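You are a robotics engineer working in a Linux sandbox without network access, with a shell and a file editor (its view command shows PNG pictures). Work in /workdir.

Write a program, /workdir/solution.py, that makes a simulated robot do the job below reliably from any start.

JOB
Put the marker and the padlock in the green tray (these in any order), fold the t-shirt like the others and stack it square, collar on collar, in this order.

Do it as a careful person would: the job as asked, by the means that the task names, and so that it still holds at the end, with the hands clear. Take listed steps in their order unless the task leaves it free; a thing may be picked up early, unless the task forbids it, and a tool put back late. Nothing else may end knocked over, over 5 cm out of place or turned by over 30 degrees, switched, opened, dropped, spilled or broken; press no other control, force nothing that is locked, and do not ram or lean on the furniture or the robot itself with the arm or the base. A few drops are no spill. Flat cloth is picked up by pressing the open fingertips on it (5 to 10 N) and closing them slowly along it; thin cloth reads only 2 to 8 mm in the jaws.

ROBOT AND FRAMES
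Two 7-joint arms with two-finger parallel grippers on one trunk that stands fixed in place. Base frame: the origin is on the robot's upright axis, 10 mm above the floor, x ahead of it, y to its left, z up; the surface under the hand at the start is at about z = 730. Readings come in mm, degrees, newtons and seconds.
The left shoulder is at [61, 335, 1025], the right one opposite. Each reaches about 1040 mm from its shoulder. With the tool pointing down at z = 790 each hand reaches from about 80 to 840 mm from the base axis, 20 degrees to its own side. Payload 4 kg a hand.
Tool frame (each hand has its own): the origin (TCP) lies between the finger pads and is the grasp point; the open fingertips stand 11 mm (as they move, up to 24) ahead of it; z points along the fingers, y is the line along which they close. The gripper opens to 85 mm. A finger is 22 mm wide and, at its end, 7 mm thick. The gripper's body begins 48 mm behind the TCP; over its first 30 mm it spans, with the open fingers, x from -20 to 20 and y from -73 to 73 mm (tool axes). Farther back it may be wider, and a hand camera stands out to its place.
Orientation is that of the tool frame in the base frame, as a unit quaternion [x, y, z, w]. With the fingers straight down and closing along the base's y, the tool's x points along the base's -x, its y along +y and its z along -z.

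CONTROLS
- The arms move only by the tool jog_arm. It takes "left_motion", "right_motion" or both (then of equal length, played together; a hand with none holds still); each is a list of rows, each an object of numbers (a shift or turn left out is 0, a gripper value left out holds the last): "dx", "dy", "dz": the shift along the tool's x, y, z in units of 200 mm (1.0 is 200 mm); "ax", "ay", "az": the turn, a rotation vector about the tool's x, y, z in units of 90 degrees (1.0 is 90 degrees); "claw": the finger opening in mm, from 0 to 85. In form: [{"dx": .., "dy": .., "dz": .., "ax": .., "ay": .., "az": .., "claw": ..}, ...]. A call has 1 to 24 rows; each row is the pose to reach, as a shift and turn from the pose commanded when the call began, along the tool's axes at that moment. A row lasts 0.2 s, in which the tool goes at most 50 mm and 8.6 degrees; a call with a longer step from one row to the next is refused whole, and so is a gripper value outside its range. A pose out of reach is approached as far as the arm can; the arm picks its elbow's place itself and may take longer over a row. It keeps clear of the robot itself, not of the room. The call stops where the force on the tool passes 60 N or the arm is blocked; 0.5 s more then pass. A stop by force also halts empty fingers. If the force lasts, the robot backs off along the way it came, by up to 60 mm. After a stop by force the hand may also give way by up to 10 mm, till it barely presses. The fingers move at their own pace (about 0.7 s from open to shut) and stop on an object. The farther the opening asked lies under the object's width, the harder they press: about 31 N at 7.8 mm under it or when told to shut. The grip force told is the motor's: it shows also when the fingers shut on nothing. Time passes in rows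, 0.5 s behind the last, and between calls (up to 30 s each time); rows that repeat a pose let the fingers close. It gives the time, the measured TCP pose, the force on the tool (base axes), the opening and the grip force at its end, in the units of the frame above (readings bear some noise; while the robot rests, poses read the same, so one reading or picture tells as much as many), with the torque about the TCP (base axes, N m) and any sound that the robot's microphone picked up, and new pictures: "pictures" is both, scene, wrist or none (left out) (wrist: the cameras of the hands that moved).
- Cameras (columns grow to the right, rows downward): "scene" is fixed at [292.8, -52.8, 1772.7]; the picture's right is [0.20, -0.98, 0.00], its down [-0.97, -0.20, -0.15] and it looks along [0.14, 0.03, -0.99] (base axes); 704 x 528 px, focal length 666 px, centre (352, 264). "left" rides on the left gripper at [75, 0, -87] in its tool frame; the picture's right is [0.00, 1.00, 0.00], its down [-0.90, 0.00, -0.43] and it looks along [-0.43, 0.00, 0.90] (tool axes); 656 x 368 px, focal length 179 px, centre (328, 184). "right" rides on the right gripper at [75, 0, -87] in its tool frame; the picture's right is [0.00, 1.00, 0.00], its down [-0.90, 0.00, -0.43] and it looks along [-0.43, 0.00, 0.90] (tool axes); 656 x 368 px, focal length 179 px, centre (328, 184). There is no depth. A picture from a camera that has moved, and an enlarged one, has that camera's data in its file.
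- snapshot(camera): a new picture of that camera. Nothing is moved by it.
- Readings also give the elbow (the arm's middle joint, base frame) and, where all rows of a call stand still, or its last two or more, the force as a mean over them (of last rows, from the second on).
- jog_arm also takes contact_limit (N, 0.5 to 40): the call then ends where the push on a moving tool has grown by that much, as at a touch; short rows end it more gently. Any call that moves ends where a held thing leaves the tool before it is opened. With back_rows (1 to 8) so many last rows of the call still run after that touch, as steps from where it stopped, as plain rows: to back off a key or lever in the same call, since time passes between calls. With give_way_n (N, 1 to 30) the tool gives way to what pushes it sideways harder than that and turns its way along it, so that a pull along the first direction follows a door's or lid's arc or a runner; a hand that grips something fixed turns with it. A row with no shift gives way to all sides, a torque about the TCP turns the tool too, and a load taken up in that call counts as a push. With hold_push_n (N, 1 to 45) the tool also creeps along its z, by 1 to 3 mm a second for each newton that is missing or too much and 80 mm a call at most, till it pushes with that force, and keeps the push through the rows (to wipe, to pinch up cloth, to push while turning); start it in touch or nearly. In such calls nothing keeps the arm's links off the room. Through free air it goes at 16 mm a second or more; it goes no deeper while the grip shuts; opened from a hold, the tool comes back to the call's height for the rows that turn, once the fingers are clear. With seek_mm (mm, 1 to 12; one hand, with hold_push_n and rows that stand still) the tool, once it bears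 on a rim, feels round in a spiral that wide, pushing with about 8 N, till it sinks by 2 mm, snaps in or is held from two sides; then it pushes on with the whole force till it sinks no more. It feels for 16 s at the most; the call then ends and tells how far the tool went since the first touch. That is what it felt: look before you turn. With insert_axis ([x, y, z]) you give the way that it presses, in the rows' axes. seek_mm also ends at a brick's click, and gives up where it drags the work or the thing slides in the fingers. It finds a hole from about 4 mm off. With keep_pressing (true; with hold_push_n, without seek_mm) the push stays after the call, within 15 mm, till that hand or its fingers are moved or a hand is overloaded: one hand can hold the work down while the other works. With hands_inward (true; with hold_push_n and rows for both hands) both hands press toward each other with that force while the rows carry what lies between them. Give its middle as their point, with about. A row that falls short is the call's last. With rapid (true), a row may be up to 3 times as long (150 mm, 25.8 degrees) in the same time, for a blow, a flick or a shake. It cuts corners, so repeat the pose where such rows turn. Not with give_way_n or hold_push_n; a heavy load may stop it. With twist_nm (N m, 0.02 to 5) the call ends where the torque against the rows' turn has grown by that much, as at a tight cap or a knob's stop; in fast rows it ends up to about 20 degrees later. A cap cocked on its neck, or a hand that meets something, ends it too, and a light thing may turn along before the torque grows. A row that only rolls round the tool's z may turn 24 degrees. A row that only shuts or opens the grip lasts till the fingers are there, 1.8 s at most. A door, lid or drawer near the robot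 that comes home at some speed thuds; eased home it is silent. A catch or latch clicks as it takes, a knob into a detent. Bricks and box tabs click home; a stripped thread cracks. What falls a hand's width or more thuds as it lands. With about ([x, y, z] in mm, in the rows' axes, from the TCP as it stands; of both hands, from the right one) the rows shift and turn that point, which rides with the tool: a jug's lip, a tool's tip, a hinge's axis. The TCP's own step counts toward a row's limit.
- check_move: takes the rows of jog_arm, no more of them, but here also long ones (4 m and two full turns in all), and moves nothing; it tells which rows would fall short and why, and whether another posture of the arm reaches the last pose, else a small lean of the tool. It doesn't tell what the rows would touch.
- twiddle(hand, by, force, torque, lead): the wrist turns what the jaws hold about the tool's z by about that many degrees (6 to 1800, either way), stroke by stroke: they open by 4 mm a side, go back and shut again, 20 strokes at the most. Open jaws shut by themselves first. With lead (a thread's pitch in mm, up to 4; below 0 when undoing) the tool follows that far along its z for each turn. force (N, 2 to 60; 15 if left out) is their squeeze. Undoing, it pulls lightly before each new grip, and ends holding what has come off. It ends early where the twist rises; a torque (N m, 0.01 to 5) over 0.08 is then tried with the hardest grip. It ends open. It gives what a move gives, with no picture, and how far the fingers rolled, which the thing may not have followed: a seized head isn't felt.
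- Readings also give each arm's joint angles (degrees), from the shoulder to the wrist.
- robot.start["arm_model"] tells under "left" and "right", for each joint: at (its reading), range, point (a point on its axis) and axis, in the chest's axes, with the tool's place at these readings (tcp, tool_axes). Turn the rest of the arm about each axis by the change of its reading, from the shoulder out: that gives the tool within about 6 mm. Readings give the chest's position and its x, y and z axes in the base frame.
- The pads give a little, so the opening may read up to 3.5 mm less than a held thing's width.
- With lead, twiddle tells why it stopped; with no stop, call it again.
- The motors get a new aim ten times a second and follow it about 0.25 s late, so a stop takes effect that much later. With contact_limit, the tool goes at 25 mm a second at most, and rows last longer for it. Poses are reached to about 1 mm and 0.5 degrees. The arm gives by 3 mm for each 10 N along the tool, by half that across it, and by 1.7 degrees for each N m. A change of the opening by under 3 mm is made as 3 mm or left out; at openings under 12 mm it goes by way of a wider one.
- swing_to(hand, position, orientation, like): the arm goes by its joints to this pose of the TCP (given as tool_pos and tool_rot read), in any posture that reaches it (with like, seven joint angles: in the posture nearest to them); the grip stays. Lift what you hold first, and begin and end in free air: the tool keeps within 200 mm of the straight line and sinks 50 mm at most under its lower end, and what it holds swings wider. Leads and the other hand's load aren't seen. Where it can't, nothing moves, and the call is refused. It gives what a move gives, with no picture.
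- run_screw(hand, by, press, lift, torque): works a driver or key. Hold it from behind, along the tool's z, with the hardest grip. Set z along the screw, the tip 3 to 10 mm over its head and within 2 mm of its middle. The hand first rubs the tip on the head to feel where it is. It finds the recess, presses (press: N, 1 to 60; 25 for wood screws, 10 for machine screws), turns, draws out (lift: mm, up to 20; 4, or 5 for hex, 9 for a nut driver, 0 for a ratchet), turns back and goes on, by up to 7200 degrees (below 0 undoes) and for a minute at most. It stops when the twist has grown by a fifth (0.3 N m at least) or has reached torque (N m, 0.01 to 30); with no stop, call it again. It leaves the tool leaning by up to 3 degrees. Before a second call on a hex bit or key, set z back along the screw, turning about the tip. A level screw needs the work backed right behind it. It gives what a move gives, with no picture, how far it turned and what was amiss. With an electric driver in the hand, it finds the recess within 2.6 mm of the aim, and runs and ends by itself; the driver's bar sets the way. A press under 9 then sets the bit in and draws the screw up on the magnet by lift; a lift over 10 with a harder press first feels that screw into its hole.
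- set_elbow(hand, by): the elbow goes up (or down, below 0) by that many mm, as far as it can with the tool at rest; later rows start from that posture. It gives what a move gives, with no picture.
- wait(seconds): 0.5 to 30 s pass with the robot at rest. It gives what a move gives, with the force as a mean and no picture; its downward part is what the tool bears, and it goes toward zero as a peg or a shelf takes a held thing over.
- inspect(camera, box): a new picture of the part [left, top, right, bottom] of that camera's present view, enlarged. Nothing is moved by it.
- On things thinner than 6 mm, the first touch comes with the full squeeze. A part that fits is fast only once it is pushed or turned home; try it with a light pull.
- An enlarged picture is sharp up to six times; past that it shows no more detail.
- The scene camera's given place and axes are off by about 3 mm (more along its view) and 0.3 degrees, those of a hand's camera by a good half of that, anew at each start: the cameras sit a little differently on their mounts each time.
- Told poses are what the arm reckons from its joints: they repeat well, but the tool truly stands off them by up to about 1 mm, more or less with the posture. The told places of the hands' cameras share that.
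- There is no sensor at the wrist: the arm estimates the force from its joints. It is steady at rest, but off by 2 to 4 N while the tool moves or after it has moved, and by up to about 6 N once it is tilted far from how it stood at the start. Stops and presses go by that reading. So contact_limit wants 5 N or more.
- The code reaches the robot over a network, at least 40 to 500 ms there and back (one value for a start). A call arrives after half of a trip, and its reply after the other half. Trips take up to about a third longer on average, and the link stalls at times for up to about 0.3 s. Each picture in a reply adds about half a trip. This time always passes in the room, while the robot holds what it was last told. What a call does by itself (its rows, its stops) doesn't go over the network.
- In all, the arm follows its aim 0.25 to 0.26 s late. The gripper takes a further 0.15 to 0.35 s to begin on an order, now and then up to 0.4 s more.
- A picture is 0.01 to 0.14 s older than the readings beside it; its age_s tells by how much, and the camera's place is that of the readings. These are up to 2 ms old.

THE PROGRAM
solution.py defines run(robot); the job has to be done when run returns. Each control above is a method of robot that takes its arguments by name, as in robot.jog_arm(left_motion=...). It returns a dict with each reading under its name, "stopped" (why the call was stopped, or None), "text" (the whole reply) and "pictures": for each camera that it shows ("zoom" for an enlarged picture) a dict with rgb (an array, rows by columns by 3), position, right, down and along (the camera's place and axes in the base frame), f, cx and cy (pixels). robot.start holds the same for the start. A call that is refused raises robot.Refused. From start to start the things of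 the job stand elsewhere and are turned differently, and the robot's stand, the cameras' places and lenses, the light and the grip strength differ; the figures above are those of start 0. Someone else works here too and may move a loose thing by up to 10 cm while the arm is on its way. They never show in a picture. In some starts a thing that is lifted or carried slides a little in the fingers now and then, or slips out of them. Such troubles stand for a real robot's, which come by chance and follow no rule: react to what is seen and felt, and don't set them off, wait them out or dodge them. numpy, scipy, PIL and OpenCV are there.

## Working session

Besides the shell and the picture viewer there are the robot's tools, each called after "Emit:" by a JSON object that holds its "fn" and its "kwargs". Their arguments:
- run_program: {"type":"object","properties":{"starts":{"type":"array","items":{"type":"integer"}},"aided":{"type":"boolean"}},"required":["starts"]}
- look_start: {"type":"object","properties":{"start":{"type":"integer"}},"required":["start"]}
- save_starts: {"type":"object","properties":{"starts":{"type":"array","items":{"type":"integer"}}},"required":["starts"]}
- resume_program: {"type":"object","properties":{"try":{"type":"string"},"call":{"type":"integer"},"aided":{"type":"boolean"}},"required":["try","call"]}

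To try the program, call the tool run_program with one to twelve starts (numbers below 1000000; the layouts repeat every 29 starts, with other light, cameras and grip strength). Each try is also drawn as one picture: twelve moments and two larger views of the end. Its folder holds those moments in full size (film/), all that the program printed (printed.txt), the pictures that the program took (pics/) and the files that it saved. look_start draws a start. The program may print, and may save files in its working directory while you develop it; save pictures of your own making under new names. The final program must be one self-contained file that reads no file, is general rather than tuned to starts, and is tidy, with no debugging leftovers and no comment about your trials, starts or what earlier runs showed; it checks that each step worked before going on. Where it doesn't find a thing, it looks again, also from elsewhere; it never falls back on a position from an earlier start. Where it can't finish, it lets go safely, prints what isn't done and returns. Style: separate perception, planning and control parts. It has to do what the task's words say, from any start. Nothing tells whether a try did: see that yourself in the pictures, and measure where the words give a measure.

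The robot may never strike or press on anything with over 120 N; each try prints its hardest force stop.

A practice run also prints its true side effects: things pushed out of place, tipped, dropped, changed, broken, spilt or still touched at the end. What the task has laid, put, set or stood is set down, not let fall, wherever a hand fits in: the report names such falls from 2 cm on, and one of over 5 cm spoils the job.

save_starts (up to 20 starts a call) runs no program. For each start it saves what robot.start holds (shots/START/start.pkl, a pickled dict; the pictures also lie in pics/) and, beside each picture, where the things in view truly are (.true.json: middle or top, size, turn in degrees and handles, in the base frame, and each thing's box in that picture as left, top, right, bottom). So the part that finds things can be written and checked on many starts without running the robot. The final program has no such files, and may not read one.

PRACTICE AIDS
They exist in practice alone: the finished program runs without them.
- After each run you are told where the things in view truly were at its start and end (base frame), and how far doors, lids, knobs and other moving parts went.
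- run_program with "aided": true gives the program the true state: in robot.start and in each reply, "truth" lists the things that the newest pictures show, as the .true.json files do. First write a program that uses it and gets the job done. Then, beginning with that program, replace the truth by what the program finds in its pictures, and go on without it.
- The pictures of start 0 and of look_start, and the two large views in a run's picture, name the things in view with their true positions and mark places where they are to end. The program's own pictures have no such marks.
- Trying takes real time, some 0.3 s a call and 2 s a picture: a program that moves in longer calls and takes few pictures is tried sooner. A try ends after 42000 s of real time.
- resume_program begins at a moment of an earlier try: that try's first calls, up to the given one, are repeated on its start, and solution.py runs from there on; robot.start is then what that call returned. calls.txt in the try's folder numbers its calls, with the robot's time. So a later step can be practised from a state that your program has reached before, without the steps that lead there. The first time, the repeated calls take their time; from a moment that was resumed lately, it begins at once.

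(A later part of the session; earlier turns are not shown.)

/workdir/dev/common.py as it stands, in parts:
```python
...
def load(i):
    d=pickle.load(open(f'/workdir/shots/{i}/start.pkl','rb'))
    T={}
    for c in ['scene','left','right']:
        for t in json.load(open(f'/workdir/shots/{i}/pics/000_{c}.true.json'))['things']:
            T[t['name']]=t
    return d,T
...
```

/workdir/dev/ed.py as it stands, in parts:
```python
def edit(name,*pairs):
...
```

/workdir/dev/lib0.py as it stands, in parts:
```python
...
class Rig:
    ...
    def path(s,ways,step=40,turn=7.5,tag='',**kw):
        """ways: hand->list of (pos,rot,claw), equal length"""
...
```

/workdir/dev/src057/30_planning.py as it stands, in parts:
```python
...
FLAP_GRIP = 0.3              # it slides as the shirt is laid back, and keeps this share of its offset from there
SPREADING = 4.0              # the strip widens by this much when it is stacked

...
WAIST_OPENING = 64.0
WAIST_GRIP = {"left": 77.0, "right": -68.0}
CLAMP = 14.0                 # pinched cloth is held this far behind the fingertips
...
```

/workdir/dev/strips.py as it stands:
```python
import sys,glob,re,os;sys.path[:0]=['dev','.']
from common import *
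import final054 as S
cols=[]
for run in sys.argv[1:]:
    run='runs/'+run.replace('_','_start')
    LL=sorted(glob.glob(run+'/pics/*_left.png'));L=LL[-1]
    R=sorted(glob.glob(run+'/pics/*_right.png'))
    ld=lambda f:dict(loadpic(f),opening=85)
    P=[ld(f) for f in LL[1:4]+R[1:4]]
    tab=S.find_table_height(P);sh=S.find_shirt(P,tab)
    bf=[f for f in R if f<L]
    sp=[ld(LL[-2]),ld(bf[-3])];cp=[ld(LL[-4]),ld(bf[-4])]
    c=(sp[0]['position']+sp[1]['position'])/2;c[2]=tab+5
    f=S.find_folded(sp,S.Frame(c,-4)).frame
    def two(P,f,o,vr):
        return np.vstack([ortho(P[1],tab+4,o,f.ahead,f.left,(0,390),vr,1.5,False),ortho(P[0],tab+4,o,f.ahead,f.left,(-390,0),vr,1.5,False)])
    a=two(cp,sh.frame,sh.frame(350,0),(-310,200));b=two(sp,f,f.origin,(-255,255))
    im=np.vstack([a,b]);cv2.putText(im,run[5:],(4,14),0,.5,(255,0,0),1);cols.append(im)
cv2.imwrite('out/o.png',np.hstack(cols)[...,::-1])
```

Emit:
{"fn": "run_program", "kwargs": {"starts": [512,513,514,515,516,517,518,519,520,521,522,523]}}

```text
start 512: the program ran to its end; ended at 258 s after 97 calls; force stops 0; side effects: none; picture: runs/057_start512/film.png
truly, at the start (base frame, mm): marker middle [318.0, 107.0, 745.0], turned 1.0 degrees; finds top [492.0, 190.0, 739.0], turned -86.0 degrees; padlock middle [294.0, 210.0, 743.0], turned 17.0 degrees; blue t-shirt middle [654.0, -190.0, 737.0], its own corners (two of the hem, then the upper outer ends) [[304.0, -463.0, 737.0], [270.0, 33.0, 737.0], [811.0, 184.0, 737.0], [860.0, -538.0, 736.0]], the middle of its top edge [966.0, -168.0, 737.0], 100% lying open; green tray middle [492.0, 190.0, 750.0], turned -86.0 degrees
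truly, at the end (base frame, mm): marker middle [471.0, 182.0, 749.0], turned -87.0 degrees; finds top [493.0, 190.0, 739.0], turned -86.0 degrees; padlock middle [509.0, 234.0, 747.0], turned 3.0 degrees; blue t-shirt middle [482.0, -638.0, 787.0], its own corners (two of the hem, then the upper outer ends) [[620.0, -587.0, 777.0], [656.0, -723.0, 783.0], [545.0, -576.0, 798.0], [562.0, -642.0, 780.0]], the middle of its top edge [655.0, -613.0, 776.0], 27% lying open; green tray middle [493.0, 190.0, 750.0], turned -86.0 degrees; folded blue t-shirt middle [492.0, -636.0, 764.0], turned -82.0 degrees; folded blue t-shirt middle [506.0, -630.0, 744.0], turned -84.0 degrees

start 513: the program ran to its end; ended at 227 s after 97 calls; force stops 0; side effects: none; picture: runs/057_start513/film.png
truly, at the start (base frame, mm): marker middle [336.0, 228.0, 743.0], turned -22.0 degrees; finds top [488.0, 278.0, 738.0], turned -92.0 degrees; padlock middle [347.0, 387.0, 742.0], turned -110.0 degrees; blue t-shirt middle [607.0, -117.0, 736.0], its own corners (two of the hem, then the upper outer ends) [[230.0, -351.0, 736.0], [250.0, 146.0, 736.0], [804.0, 237.0, 735.0], [774.0, -487.0, 735.0]], the middle of its top edge [920.0, -130.0, 736.0], 100% lying open; green tray middle [488.0, 278.0, 749.0], turned -92.0 degrees
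truly, at the end (base frame, mm): marker middle [464.0, 270.0, 748.0], turned -92.0 degrees; finds top [488.0, 278.0, 738.0], turned -92.0 degrees; padlock middle [506.0, 318.0, 746.0], turned 178.0 degrees; blue t-shirt middle [383.0, -546.0, 786.0], its own corners (two of the hem, then the upper outer ends) [[526.0, -528.0, 780.0], [529.0, -566.0, 786.0], [443.0, -545.0, 800.0], [488.0, -566.0, 793.0]], the middle of its top edge [556.0, -544.0, 775.0], 27% lying open; folded blue t-shirt middle [389.0, -551.0, 763.0], turned -89.0 degrees; folded blue t-shirt middle [404.0, -548.0, 743.0], turned -91.0 degrees; green tray middle [488.0, 278.0, 749.0], turned -92.0 degrees

start 514: the program ran to its end; ended at 229 s after 97 calls; force stops 0; side effects: none; picture: runs/057_start514/film.png
truly, at the start (base frame, mm): marker middle [278.0, 177.0, 757.0], turned 9.0 degrees; finds top [469.0, 234.0, 751.0], turned -91.0 degrees; padlock middle [280.0, 377.0, 755.0], turned 170.0 degrees; blue t-shirt middle [594.0, -159.0, 750.0], its own corners (two of the hem, then the upper outer ends) [[221.0, -399.0, 749.0], [233.0, 98.0, 749.0], [785.0, 199.0, 749.0], [768.0, -525.0, 749.0]], the middle of its top edge [907.0, -167.0, 749.0], 100% lying open; green tray middle [469.0, 234.0, 762.0], turned -91.0 degrees
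truly, at the end (base frame, mm): marker middle [443.0, 223.0, 761.0], turned -92.0 degrees; finds top [469.0, 234.0, 751.0], turned -91.0 degrees; padlock middle [485.0, 275.0, 759.0], turned 178.0 degrees; blue t-shirt middle [382.0, -588.0, 801.0], its own corners (two of the hem, then the upper outer ends) [[489.0, -562.0, 793.0], [533.0, -622.0, 791.0], [474.0, -566.0, 812.0], [477.0, -618.0, 796.0]], the middle of its top edge [553.0, -583.0, 788.0], 27% lying open; folded blue t-shirt middle [384.0, -588.0, 777.0], turned -88.0 degrees; green tray middle [469.0, 234.0, 762.0], turned -91.0 degrees; folded blue t-shirt middle [399.0, -584.0, 757.0], turned -89.0 degrees

start 515: the program ran to its end; ended at 212 s after 97 calls; force stops 0; side effects: none; picture: runs/057_start515/film.png
truly, at the start (base frame, mm): marker middle [377.0, 92.0, 749.0], turned 17.0 degrees; finds top [552.0, 132.0, 743.0], turned -94.0 degrees; padlock middle [407.0, 262.0, 747.0], turned 20.0 degrees; blue t-shirt middle [658.0, -267.0, 742.0], its own corners (two of the hem, then the upper outer ends) [[273.0, -488.0, 741.0], [310.0, 8.0, 741.0], [866.0, 80.0, 741.0], [813.0, -642.0, 741.0]], the middle of its top edge [970.0, -290.0, 741.0], 100% lying open; green tray middle [552.0, 132.0, 754.0], turned -94.0 degrees
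truly, at the end (base frame, mm): marker middle [526.0, 123.0, 753.0], turned -94.0 degrees; finds top [552.0, 132.0, 743.0], turned -94.0 degrees; padlock middle [567.0, 171.0, 751.0], turned -4.0 degrees; blue t-shirt middle [425.0, -686.0, 792.0], its own corners (two of the hem, then the upper outer ends) [[557.0, -654.0, 792.0], [581.0, -782.0, 784.0], [505.0, -655.0, 801.0], [503.0, -688.0, 784.0]], the middle of its top edge [602.0, -690.0, 780.0], 27% lying open; green tray middle [552.0, 132.0, 754.0], turned -94.0 degrees; folded blue t-shirt middle [434.0, -685.0, 769.0], turned -92.0 degrees

start 516: the program ran to its end; ended at 208 s after 97 calls; force stops 0; side effects: none; picture: runs/057_start516/film.png
truly, at the start (base frame, mm): marker middle [306.0, 391.0, 742.0], turned 48.0 degrees; finds top [519.0, 281.0, 737.0], turned -86.0 degrees; padlock middle [400.0, 233.0, 741.0], turned -106.0 degrees; blue t-shirt middle [679.0, -99.0, 735.0], its own corners (two of the hem, then the upper outer ends) [[328.0, -371.0, 735.0], [296.0, 125.0, 735.0], [838.0, 274.0, 734.0], [884.0, -449.0, 734.0]], the middle of its top edge [991.0, -79.0, 734.0], 100% lying open; green tray middle [519.0, 281.0, 748.0], turned -86.0 degrees
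truly, at the end (base frame, mm): marker middle [495.0, 293.0, 746.0], turned 94.0 degrees; finds top [519.0, 281.0, 737.0], turned -86.0 degrees; padlock middle [537.0, 238.0, 745.0], turned -176.0 degrees; blue t-shirt middle [504.0, -552.0, 785.0], its own corners (two of the hem, then the upper outer ends) [[638.0, -514.0, 775.0], [647.0, -562.0, 783.0], [580.0, -505.0, 801.0], [589.0, -573.0, 783.0]], the middle of its top edge [676.0, -522.0, 774.0], 27% lying open; folded blue t-shirt middle [510.0, -547.0, 762.0], turned -82.0 degrees; folded blue t-shirt middle [525.0, -543.0, 742.0], turned -84.0 degrees; green tray middle [519.0, 281.0, 748.0], turned -86.0 degrees

start 517: the program ran to its end; ended at 232 s after 97 calls; force stops 0; side effects: none; picture: runs/057_start517/film.png
truly, at the start (base frame, mm): marker middle [443.0, 327.0, 746.0], turned -138.0 degrees; finds top [562.0, 257.0, 741.0], turned -95.0 degrees; padlock middle [343.0, 341.0, 745.0], turned -38.0 degrees; blue t-shirt middle [661.0, -144.0, 739.0], its own corners (two of the hem, then the upper outer ends) [[273.0, -358.0, 739.0], [318.0, 137.0, 739.0], [876.0, 200.0, 738.0], [810.0, -521.0, 738.0]], the middle of its top edge [973.0, -172.0, 739.0], 100% lying open; green tray middle [562.0, 257.0, 752.0], turned -95.0 degrees
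truly, at the end (base frame, mm): marker middle [542.0, 267.0, 750.0], turned -95.0 degrees; finds top [563.0, 257.0, 741.0], turned -95.0 degrees; padlock middle [576.0, 214.0, 749.0], turned -5.0 degrees; blue t-shirt middle [410.0, -558.0, 790.0], its own corners (two of the hem, then the upper outer ends) [[553.0, -541.0, 788.0], [558.0, -618.0, 781.0], [493.0, -511.0, 801.0], [490.0, -569.0, 781.0]], the middle of its top edge [586.0, -583.0, 778.0], 26% lying open; folded blue t-shirt middle [421.0, -558.0, 766.0], turned -93.0 degrees; folded blue t-shirt middle [435.0, -558.0, 746.0], turned -95.0 degrees; green tray middle [563.0, 257.0, 752.0], turned -95.0 degrees

start 518: the program ran to its end; ended at 224 s after 97 calls; force stops 0; side effects: none; picture: runs/057_start518/film.png
truly, at the start (base frame, mm): marker middle [520.0, 277.0, 756.0], turned 140.0 degrees; finds top [624.0, 110.0, 750.0], turned -95.0 degrees; padlock middle [477.0, 64.0, 754.0], turned -129.0 degrees; blue t-shirt middle [722.0, -291.0, 748.0], its own corners (two of the hem, then the upper outer ends) [[333.0, -504.0, 748.0], [380.0, -9.0, 748.0], [937.0, 52.0, 748.0], [869.0, -669.0, 748.0]], the middle of its top edge [1034.0, -321.0, 748.0], 100% lying open; green tray middle [624.0, 110.0, 761.0], turned -95.0 degrees
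truly, at the end (base frame, mm): marker middle [582.0, 128.0, 760.0], turned 85.0 degrees; finds top [624.0, 110.0, 750.0], turned -95.0 degrees; padlock middle [633.0, 66.0, 758.0], turned 175.0 degrees; blue t-shirt middle [489.0, -704.0, 800.0], its own corners (two of the hem, then the upper outer ends) [[648.0, -649.0, 787.0], [636.0, -802.0, 796.0], [566.0, -700.0, 813.0], [566.0, -769.0, 811.0]], the middle of its top edge [664.0, -711.0, 787.0], 28% lying open; green tray middle [624.0, 110.0, 761.0], turned -95.0 degrees
Not done: leaving the pile square in its place, with the hands clear (the stack is 26 mm larger than the pile was).

start 519: the program ran to its end; ended at 221 s after 97 calls; force stops 0; side effects: none; picture: runs/057_start519/film.png
truly, at the start (base frame, mm): marker middle [343.0, 107.0, 744.0], turned -16.0 degrees; finds top [506.0, 173.0, 739.0], turned -86.0 degrees; padlock middle [285.0, 249.0, 743.0], turned 79.0 degrees; blue t-shirt middle [667.0, -207.0, 737.0], its own corners (two of the hem, then the upper outer ends) [[318.0, -480.0, 737.0], [284.0, 17.0, 737.0], [825.0, 167.0, 736.0], [874.0, -556.0, 736.0]], the middle of its top edge [980.0, -186.0, 737.0], 100% lying open; green tray middle [506.0, 173.0, 750.0], turned -86.0 degrees
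truly, at the end (base frame, mm): marker middle [480.0, 163.0, 749.0], turned -86.0 degrees; finds top [506.0, 173.0, 739.0], turned -86.0 degrees; padlock middle [517.0, 216.0, 747.0], turned 3.0 degrees; blue t-shirt middle [490.0, -677.0, 788.0], its own corners (two of the hem, then the upper outer ends) [[610.0, -625.0, 779.0], [644.0, -694.0, 780.0], [548.0, -605.0, 802.0], [576.0, -705.0, 783.0]], the middle of its top edge [662.0, -642.0, 776.0], 26% lying open; green tray middle [506.0, 173.0, 750.0], turned -86.0 degrees

start 520: the program ran to its end; ended at 225 s after 105 calls; force stops 0; side effects: none; picture: runs/057_start520/film.png
truly, at the start (base frame, mm): marker middle [333.0, 241.0, 756.0], turned -25.0 degrees; finds top [502.0, 266.0, 751.0], turned -93.0 degrees; padlock middle [332.0, 390.0, 755.0], turned 74.0 degrees; blue t-shirt middle [614.0, -132.0, 749.0], its own corners (two of the hem, then the upper outer ends) [[233.0, -359.0, 748.0], [262.0, 138.0, 748.0], [817.0, 219.0, 748.0], [775.0, -504.0, 748.0]], the middle of its top edge [926.0, -150.0, 748.0], 100% lying open; green tray middle [502.0, 266.0, 762.0], turned -93.0 degrees
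truly, at the end (base frame, mm): marker middle [527.0, 253.0, 760.0], turned -94.0 degrees; finds top [502.0, 266.0, 751.0], turned -93.0 degrees; padlock middle [486.0, 304.0, 759.0], turned -1.0 degrees; blue t-shirt middle [376.0, -563.0, 800.0], its own corners (two of the hem, then the upper outer ends) [[501.0, -551.0, 801.0], [531.0, -616.0, 791.0], [445.0, -516.0, 815.0], [457.0, -626.0, 798.0]], the middle of its top edge [555.0, -572.0, 787.0], 27% lying open; folded blue t-shirt middle [387.0, -561.0, 776.0], turned -91.0 degrees; folded blue t-shirt middle [402.0, -560.0, 756.0], turned -93.0 degrees; green tray middle [502.0, 266.0, 762.0], turned -93.0 degrees
Trying again: what was held slipped out of the fingers.

start 521: the program ran to its end; ended at 218 s after 97 calls; force stops 0; side effects: none; picture: runs/057_start521/film.png
truly, at the start (base frame, mm): marker middle [400.0, 103.0, 751.0], turned -12.0 degrees; finds top [564.0, 202.0, 745.0], turned -93.0 degrees; padlock middle [444.0, 210.0, 749.0], turned -18.0 degrees; blue t-shirt middle [680.0, -194.0, 744.0], its own corners (two of the hem, then the upper outer ends) [[300.0, -424.0, 743.0], [325.0, 73.0, 743.0], [880.0, 158.0, 743.0], [843.0, -565.0, 743.0]], the middle of its top edge [992.0, -210.0, 743.0], 100% lying open; green tray middle [564.0, 202.0, 756.0], turned -93.0 degrees
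truly, at the end (base frame, mm): marker middle [543.0, 193.0, 755.0], turned -93.0 degrees; finds top [565.0, 202.0, 745.0], turned -93.0 degrees; padlock middle [583.0, 240.0, 753.0], turned -3.0 degrees; blue t-shirt middle [458.0, -652.0, 794.0], its own corners (two of the hem, then the upper outer ends) [[580.0, -631.0, 793.0], [620.0, -765.0, 785.0], [536.0, -644.0, 806.0], [546.0, -684.0, 786.0]], the middle of its top edge [632.0, -652.0, 782.0], 28% lying open; green tray middle [565.0, 202.0, 756.0], turned -93.0 degrees; folded blue t-shirt middle [463.0, -650.0, 771.0], turned -89.0 degrees; folded blue t-shirt middle [478.0, -645.0, 751.0], turned -90.0 degrees
Not done: folding and stacking the t-shirt (the stack is 33 mm larger than the pile was).
Not done: leaving the pile square in its place, with the hands clear (the stack is 34 mm larger than the pile was).

start 522: the program ran to its end; ended at 245 s after 97 calls; force stops 0; side effects: none; picture: runs/057_start522/film.png
truly, at the start (base frame, mm): marker middle [413.0, 58.0, 745.0], turned -25.0 degrees; finds top [553.0, 100.0, 739.0], turned -91.0 degrees; padlock middle [413.0, 250.0, 743.0], turned -57.0 degrees; blue t-shirt middle [684.0, -291.0, 737.0], its own corners (two of the hem, then the upper outer ends) [[313.0, -536.0, 737.0], [319.0, -38.0, 737.0], [870.0, 69.0, 737.0], [862.0, -655.0, 737.0]], the middle of its top edge [997.0, -295.0, 737.0], 100% lying open; green tray middle [553.0, 100.0, 750.0], turned -91.0 degrees
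truly, at the end (base frame, mm): marker middle [530.0, 86.0, 749.0], turned -90.0 degrees; finds top [553.0, 100.0, 739.0], turned -91.0 degrees; padlock middle [568.0, 142.0, 747.0], turned 179.0 degrees; blue t-shirt middle [477.0, -747.0, 788.0], its own corners (two of the hem, then the upper outer ends) [[641.0, -677.0, 776.0], [622.0, -788.0, 782.0], [569.0, -775.0, 797.0], [548.0, -731.0, 788.0]], the middle of its top edge [653.0, -743.0, 776.0], 27% lying open; green tray middle [553.0, 100.0, 750.0], turned -91.0 degrees

start 523: the program ran to its end; ended at 259 s after 106 calls; force stops 0; side effects: none; picture: runs/057_start523/film.png
truly, at the start (base frame, mm): marker middle [473.0, 297.0, 742.0], turned -158.0 degrees; finds top [528.0, 100.0, 736.0], turned -93.0 degrees; padlock middle [325.0, 147.0, 740.0], turned -35.0 degrees; blue t-shirt middle [643.0, -297.0, 735.0], its own corners (two of the hem, then the upper outer ends) [[264.0, -526.0, 734.0], [289.0, -30.0, 734.0], [843.0, 56.0, 734.0], [807.0, -667.0, 734.0]], the middle of its top edge [956.0, -312.0, 734.0], 100% lying open; green tray middle [528.0, 100.0, 747.0], turned -93.0 degrees
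truly, at the end (base frame, mm): marker middle [558.0, 84.0, 746.0], turned 82.0 degrees; finds top [528.0, 100.0, 736.0], turned -93.0 degrees; padlock middle [516.0, 140.0, 744.0], turned -3.0 degrees; blue t-shirt middle [419.0, -720.0, 786.0], its own corners (two of the hem, then the upper outer ends) [[579.0, -685.0, 778.0], [574.0, -806.0, 776.0], [501.0, -684.0, 799.0], [503.0, -735.0, 788.0]], the middle of its top edge [594.0, -731.0, 773.0], 26% lying open; green tray middle [528.0, 100.0, 747.0], turned -93.0 degrees
Trying again: what was held slipped out of the fingers.
```

```bash
cd /workdir; M=b python dev/fin2.py 057; python dev/shape.py 057 | head -14
```

```text
057_start512 pile 351x272 stack 360x268 end 363x270 | over L 3 R 10 far 7 near 8 | moved [12.  2.] turned 3 0
057_start513 pile 350x271 stack 358x274 end 357x273 | over L 20 R 1 far 12 near 2 | moved [8. 2.] turned 5 0
057_start514 pile 350x271 stack 360x271 end 356x272 | over L 16 R 2 far 12 near 8 | moved [11.  3.] turned 4 0
057_start515 pile 351x271 stack 364x272 end 364x273 | over L 6 R 11 far 10 near 17 | moved [13. -2.] turned 1 0
057_start516 pile 356x275 stack 366x273 end 363x272 | over L 1 R 5 far 12 near 5 | moved [ 8. -7.] turned 2 0
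057_start517 pile 353x274 stack 362x272 end 361x273 | over L 2 R 12 far 12 near 5 | moved [ 3. -4.] turned 0 0
057_start518 pile 352x272 stack 362x277 end 361x276 | over L 10 R 14 far 16 near 5 | moved [18. -1.] turned 3 1
057_start519 pile 350x272 stack 362x267 end 362x268 | over L 2 R 2 far 10 near 11 | moved [11. -3.] turned 3 0
057_start520 pile 351x271 stack 371x266 end 363x268 | over L 3 R 4 far 8 near 18 | moved [  3. -10.] turned 1 1
057_start521 pile 352x272 stack 363x282 end 362x282 | over L 18 R 14 far 14 near 6 | moved [16. -5.] turned 3 2
057_start522 pile 353x273 stack 359x282 end 362x284 | over L 3 R 15 far 11 near -2 | moved [ 20. -13.] turned 2 0
057_start523 pile 352x273 stack 358x270 end 357x273 | over L 2 R 15 far 11 near 2 | moved [18. -5.] turned 0 1
 512   -2    7  461 -439  923  125 -132  128 -128  130 -130  131 -135   75  -77   79  -74  139 -146
 513   -2    0  385 -466  921  126 -132  129 -129  131 -129  131 -138   74  -77   80  -72  156 -136
 514   -2    2  380 -468  913  126 -135  128 -131  130 -131  133 -138   69  -81   76  -76  151 -137
 515   -3   -2  441 -430  938  130 -135  133 -132  134 -135  137 -146   76  -77   79  -74  141 -147
 516   -2    8  498 -451  955  128 -132  131 -132  133 -131  132 -136   74  -78   81  -69  138 -143
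 517   -2   -3  429 -445  945  123 -135  132 -133  133 -135  134 -138   58  -91   58  -94  139 -149
 518   -5   -2  499 -444  990  134 -131  132 -130  128 -134  148 -152   93  -58   78  -78  146 -150
 519   -2    8  466 -448  931  125 -127  126 -130  129 -127  126 -137   77  -73   88  -64  138 -138
 520   -1   -1  386 -456  920  124 -136  129 -129  131 -129  133 -135   68  -82   70  -80  138 -140
 521   -1    1  455 -432  938  132 -138  135 -134  133 -133  135 -139   65  -85   72  -79  154 -150
 522   -3    2  469 -483  980  137 -143  139 -138  142 -142  147 -149   75  -81   68  -83  138 -152
 523   -3   -1  432 -459  951  127 -132  131 -130  126 -131  136 -137   79  -76   68  -86  139 -151
 518   -2    2  442 -452  942  128 -134  131 -131  132 -132  135 -140   74  -78   75  -77  143 -145
 3.5  1.0  3.8 39.6 14.9 22.7  4.2  3.9  3.2  2.6  3.8  3.8  6.2  5.4  8.2  7.4  7.7  7.5  6.5  5.6
```

View /workdir/out/o.png

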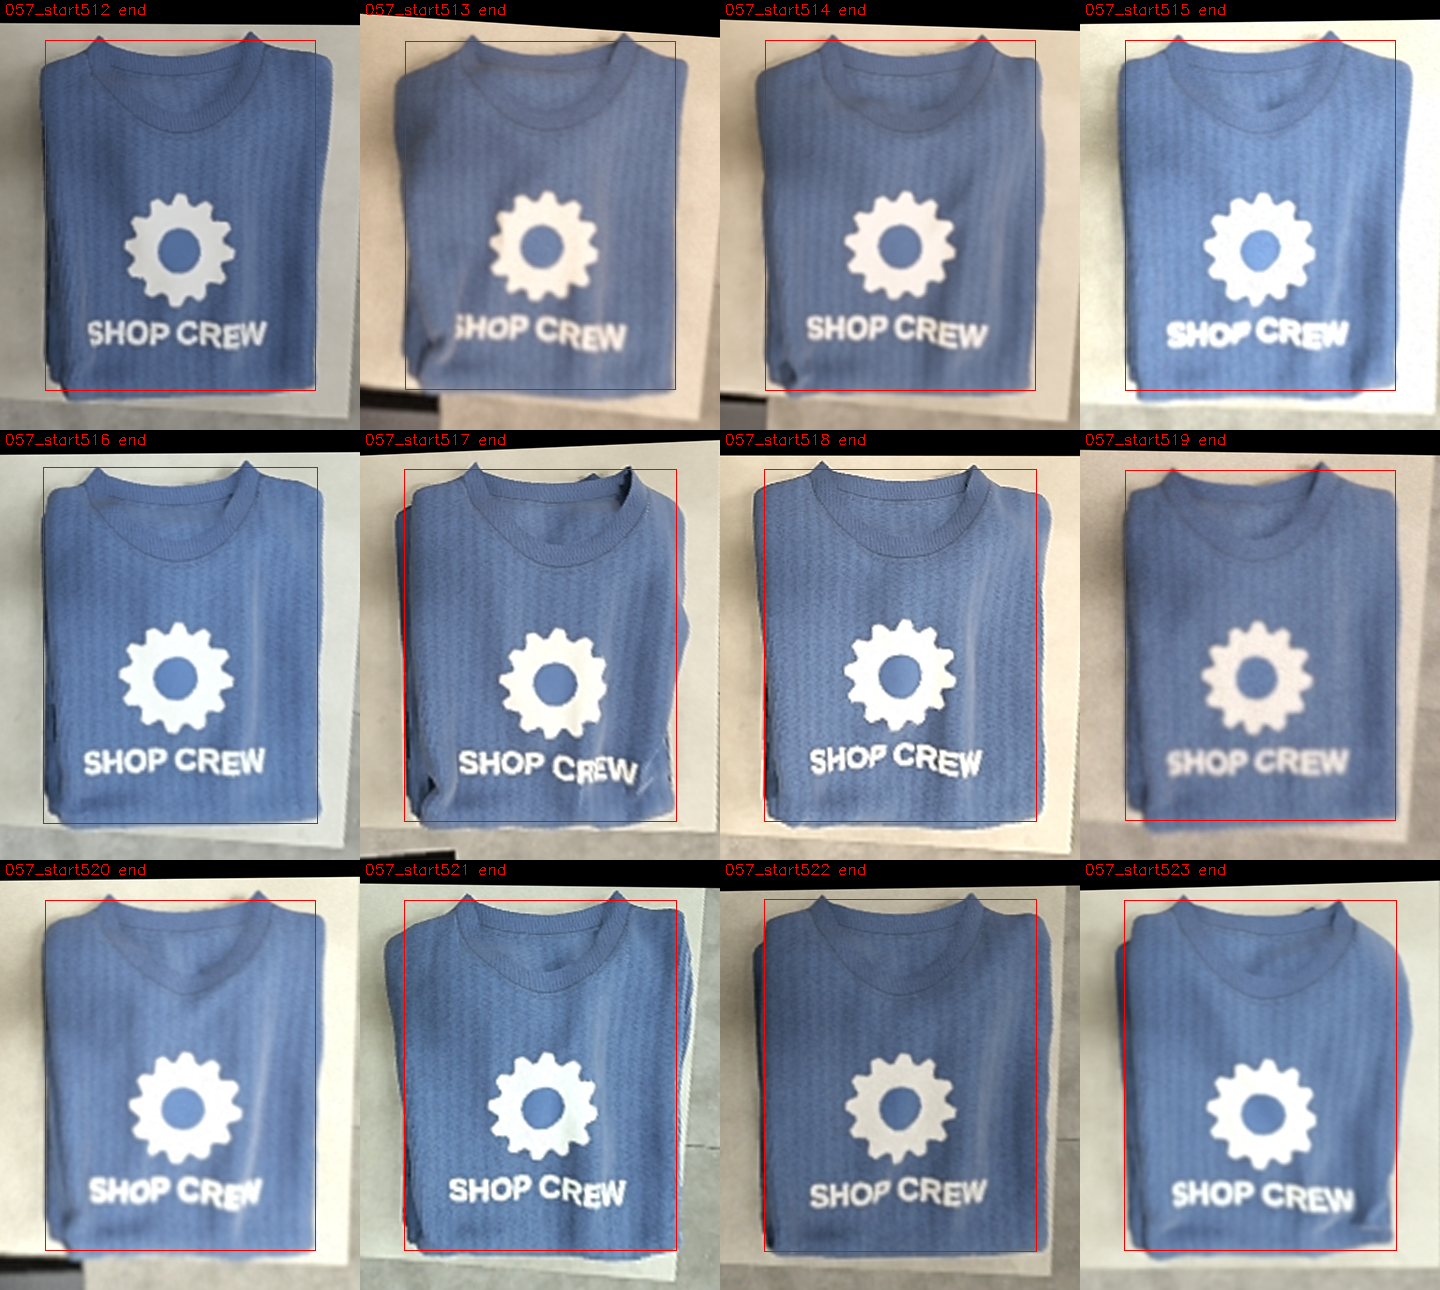

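```bash
cd /workdir; cat dev/flap.py | cut -c1-220; python dev/flap.py 050 055 057 | cut -c1-150; python dev/strips.py 057_518 057_522 057_521 057_517
```

```text
import sys,glob;sys.path[:0]=['dev','.']
from common import *
import final038 as S
from multiprocessing import Pool
ld=lambda f,o=85:dict(loadpic(f),opening=o)
def one(run):
    cv2.setNumThreads(1)
    LL=sorted(glob.glob(f'{run}/pics/*_left.png'));R=sorted(glob.glob(f'{run}/pics/*_right.png'));bf=[f for f in R if f<LL[-1]]
    P=[ld(f) for f in LL[1:4]+R[1:4]]
    tab=S.find_table_height(P);tray=S.find_tray(P,tab)
    sh=S.find_shirt([ld(LL[-5]),ld(bf[-5])],tab);cr=S.find_crease([ld(LL[-4]),ld(bf[-4])],sh)
    site=S.strip_site(sh,tray,268);hp=ld(LL[-3],3);fl=S.find_flap(hp,site,268)
    sl=site.local(S.outline_near([ld(LL[-2]),ld(bf[-3])],tab+5,site(350,-130)))
    e=[(sl[abs(sl[:,0]-u)<6,1].max(),sl[abs(sl[:,0]-u)<6,1].min()) for u in (40,350,640)]
    im=ortho(hp,tab+2,site.origin,site.ahead,site.left,(-60,760),(-330,200),2.2,False)
    return [int(run[-3:]),sh.frame.yaw,site.local(sh.frame.origin)[1],cr(40),cr(640),fl(125),(fl(1)-fl(0))*500,*np.ravel(e),*[a-b for a,b in e]],im
if __name__=='__main__':
    runs=sorted(sum([glob.glob(f'runs/{a}*') for a in sys.argv[1:]],[]))
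    res=Pool(4).map(one,runs);pickle.dump(res,open('out/flap.pkl','wb'))
    A=np.array([r[0] for r in res]);o=np.argsort(A[:,-1])
    print('  id  yaw drag cr40 cr640 flap slope  L40  R40 L350 R350 L640 R640  w40 w350 w640')
    for r in A[np.r_[o[:3],o[-7:]]]:print(' '.join('%4.0f'%x for x in r))
    print(' '.join('%4.0f'%x for x in A.mean(0)));print(' '.join('%4.1f'%x for x in A.std(0)));print(' '.join('%4.1f'%x for x in np.corrcoef(A.T)[-1]))
    cv2.imwrite('out/o.png',np.hstack([res[i][1] for i in np.r_[o[:2],o[-3:]]])[...,::-1])
  id  yaw drag cr40 cr640 flap slope  L40  R40 L350 R350 L640 R640  w40 w350 w640
 502   -1 -208  136  140  -71    4   -2 -265    2 -251    2 -249  263  253  251
 510   -1 -147  137  147  -74   -9  -12 -277   -6 -258   -2 -253  265  251  251
 508    0 -214  140  140  -66    2   -2 -267    4 -251    8 -245  265  255  253
 438   -7 -273  138  141  -76    1   -9 -284   -5 -264    8 -257  275  259  265
 518   -5 -274  139  144  -75  -33   18 -281   -1 -265    8 -258  299  264  265
 437    6 -300  140  134  -69    6    3 -279    8 -263   12 -254  281  271  266
 521   -3 -199  138  135  -64   11   -2 -275   10 -255   22 -247  273  265  269
 460   -5 -275  137  143  -75   10   -8 -281    5 -262   18 -254  273  267  271
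 522   -1 -285  135  142  -69  -16    4 -289    5 -276    7 -271  293  281  278
 436   -3 -278  249  250  -89   21  -26  -63  -20 -520  -35 -512   36  500  477
 491   -1 -210  141  140  -68    1   -6 -271    2 -266    8 -259  265  268  266
30.3  4.0 56.5 18.2 19.0  7.8  9.1  8.1 36.9  5.6 43.3  8.8 43.2 39.8 39.5 36.1
-0.3 -0.1 -0.3  1.0  1.0 -0.5  0.4 -0.4  0.9 -0.7 -1.0 -0.8 -1.0 -0.9  1.0  1.0
```

View /workdir/out/o.png

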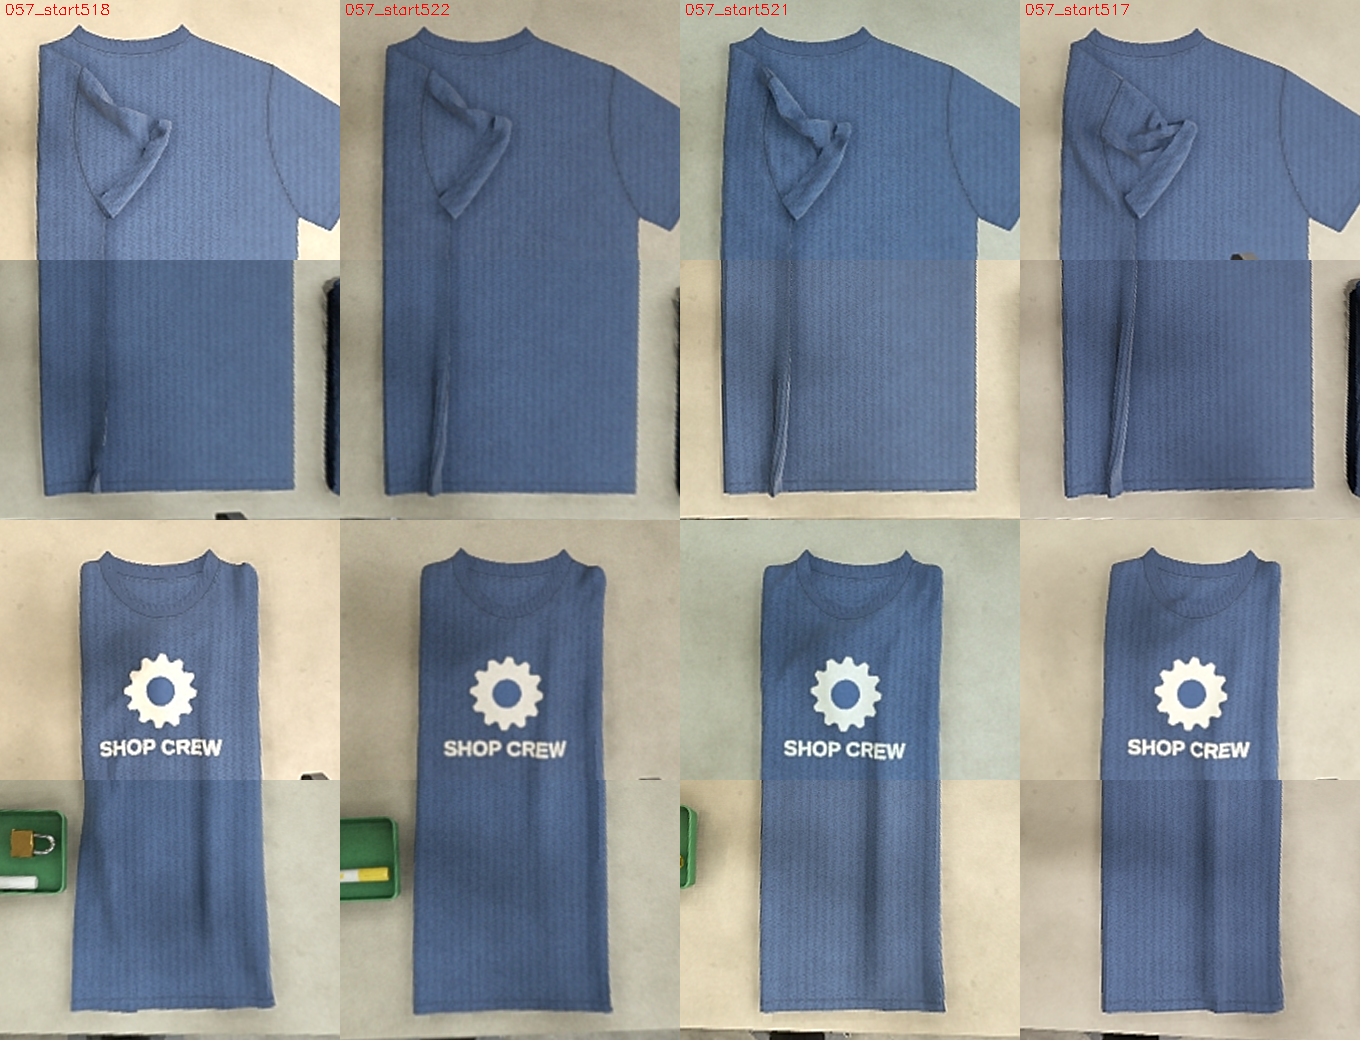

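```bash
cd /workdir; python dev/shape.py 050 055 057 >/dev/null; python - <<'E'
import pickle,numpy as np
np.set_printoptions(precision=2,suppress=True,linewidth=170)
A=np.array([r[0] for r in pickle.load(open('out/flap.pkl','rb'))]);A=A[A[:,0]!=436]
S=np.load('out/shape.npy');assert (S[:,0]==A[:,0]).all()
names='id yaw drag cr40 cr640 flap slope L40 R40 L350 R350 L640 R640 w40 w350 w640 reach finL finR finW'.split()
X=np.c_[A,S[:,5],S[:,-2],S[:,-1],S[:,-2]-S[:,-1]]
C=np.corrcoef(X.T)
print(' '.join('%5s'%n for n in names))
print(' '.join('%5.0f'%x for x in X.mean(0)));print(' '.join('%5.1f'%x for x in X.std(0)))
for k in ('w40','w350','w640','finL','finR','finW'):print(' '.join('%5.1f'%x for x in C[names.index(k)]),k)
for r in X[np.argsort(X[:,2])]:print(' '.join('%5.0f'%x for x in r))
E
```

```text
   id   yaw  drag  cr40 cr640  flap slope   L40   R40  L350  R350  L640  R640   w40  w350  w640 reach  finL  finR  finW
  492    -1  -208   138   137   -67     0    -5  -276     3  -258     9  -251   271   261   260   947   141  -145   286
 29.2   4.0  56.1   2.0   3.9   7.0   8.5   7.4  11.3   4.1   5.6   5.2   5.7   9.7   5.5   5.5  28.1   5.5   6.3   8.0
  0.1  -0.2  -0.2  -0.1   0.0  -0.1  -0.4   0.2  -0.8  -0.2  -0.8  -0.2  -0.7   1.0   0.6   0.5   0.4   0.0  -0.6   0.4 w40
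 -0.0  -0.0  -0.2  -0.2  -0.1   0.2  -0.2   0.2  -0.4   0.4  -0.7   0.2  -0.6   0.6   1.0   0.8   0.4   0.1  -0.5   0.5 w350
 -0.1  -0.1  -0.5  -0.1   0.1  -0.1  -0.1   0.3  -0.3   0.2  -0.6   0.4  -0.6   0.5   0.8   1.0   0.6   0.2  -0.5   0.6 w640
  0.1  -0.1   0.1  -0.0  -0.0  -0.1   0.1   0.2   0.1   0.1  -0.1   0.1  -0.1   0.0   0.1   0.2  -0.1   1.0   0.1   0.6 finL
 -0.1  -0.0   0.3   0.2  -0.1   0.0   0.2   0.0   0.5   0.0   0.5  -0.0   0.4  -0.6  -0.5  -0.5  -0.6   0.1   1.0  -0.7 finR
  0.2  -0.0  -0.2  -0.2   0.0  -0.1  -0.1   0.1  -0.3   0.1  -0.4   0.1  -0.4   0.4   0.5   0.6   0.4   0.6  -0.7   1.0 finW
  466     6  -300   137   137   -77     6    -5  -270     1  -258     7  -252   265   259   259  1016   139  -142   281
  437     6  -300   140   134   -69     6     3  -279     8  -263    12  -254   281   271   266   949   138  -145   283
  522    -1  -285   135   142   -69   -16     4  -289     5  -276     7  -271   293   281   278   980   138  -152   290
  523    -3  -279   137   143   -79    -4    -3  -274    -5  -260     3  -256   271   255   259   951   139  -151   290
  460    -5  -275   137   143   -75    10    -8  -281     5  -262    18  -254   273   267   271   997   142  -154   297
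  518    -5  -274   139   144   -75   -33    18  -281    -1  -265     8  -258   299   264   265   990   146  -150   297
  438    -7  -273   138   141   -76     1    -9  -284    -5  -264     8  -257   275   259   265  1010   138  -148   287
  515    -4  -262   137   140   -63   -12     5  -275     9  -259    11  -253   280   268   263   938   141  -147   288
  457    -4  -262   143   133   -64     4     2  -271     3  -256    14  -251   273   259   265   936   139  -142   281
  519     4  -251   141   141   -69     0    -8  -275     4  -253    10  -245   267   257   254   931   138  -138   276
  504     0  -247   137   137   -65     3   -10  -275     4  -257    10  -252   265   261   263   934   141  -146   287
  512     4  -234   139   135   -58    -1    -2  -267     8  -249    14  -241   265   257   255   923   139  -146   285
  505     4  -230   139   137   -64    -3    -8  -275     4  -257     8  -251   267   261   259   966   138  -163   301
  501    -7  -229   137   140   -48    -0   -17  -286     4  -259    18  -242   269   263   261   975   139  -144   283
  453    -5  -224   139   133   -58     4    -6  -276     2  -258     6  -249   270   260   256   945   138  -141   278
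  511    -6  -221   143   137   -62    11    -2  -273     4  -259    14  -250   270   262   264   943   151  -143   293
  508     0  -214   140   140   -66     2    -2  -267     4  -251     8  -245   265   255   253   914   138  -136   275
  502    -1  -208   136   140   -71     4    -2  -265     2  -251     2  -249   263   253   251   916   138  -138   276
  451     7  -206   136   139   -68    -3    -6  -273     4  -263     6  -257   267   267   263   960   157  -144   301
  509     7  -205   140   134   -67     4    -2  -269     6  -255     8  -253   267   261   261   956   139  -146   285
  521    -3  -199   138   135   -64    11    -2  -275    10  -255    22  -247   273   265   269   938   154  -150   304
  440     0  -199   138   136   -68    -3     4  -265    10  -251     8  -249   269   261   257   919   138  -150   288
  463    -3  -197   140   135   -64     2    -4  -271     4  -253     8  -247   267   257   255   932   138  -141   279
  506    -4  -174   138   132   -70     6   -11  -279    -0  -259     6  -251   268   259   257   926   138  -140   278
  514    -1  -174   139   137   -72     7    -0  -269     4  -253     8  -251   269   257   259   913   151  -137   289
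  507     0  -149   137   137   -68     4    -8  -273     2  -256     7  -251   265   257   259   915   139  -139   279
  449     0  -148   138   138   -66    -3   -10  -273    -0  -257     7  -251   263   257   258   913   138  -139   277
  510    -1  -147   137   147   -74    -9   -12  -277    -6  -258    -2  -253   265   251   251   910   141  -138   279
  516     4  -144   144   135   -65    -2     0  -267     9  -254    12  -247   267   263   259   955   138  -143   281
  520    -3  -135   139   133   -76    14   -12  -277     4  -258    10  -249   265   261   259   920   138  -140   278
  517    -5  -134   135   141   -52    -8   -11  -283     4  -264     7  -248   272   267   255   945   139  -149   288
  513    -2  -126   139   131   -77     7    -9  -275     2  -260     4  -253   267   261   257   921   156  -136   292
  500     4  -124   137   134   -71     0   -10  -277     1  -258    10  -249   267   259   259   974   138  -150   287
  503     1  -119   139   130   -70     6   -26  -333    -6  -274    -4  -265   307   267   261   969   138  -159   297
  445     1  -119   138   136   -57    -1    -8  -275     6  -256    15  -245   267   261   260   953   139  -137   276
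```

```bash
cd /workdir; cat > /tmp/e2.py <<'E'
import sys;sys.path[:0]=['dev']
from ed import edit
edit('30_planning.py',
('SPREADING = 4.0              # the strip widens by this much when it is stacked','SPREADING = 10.0             # the strip widens by about this much when it is stacked'),
('{"left": 77.0, "right": -68.0}','{"left": 75.0, "right": -66.0}'))
E
python /tmp/e2.py; python dev/final.py; cp solution.py dev/final058.py
```

```text
undefined set()
unused {None, '__call__', '_', 'run', '__init__'}
1168 lines; long: []
```

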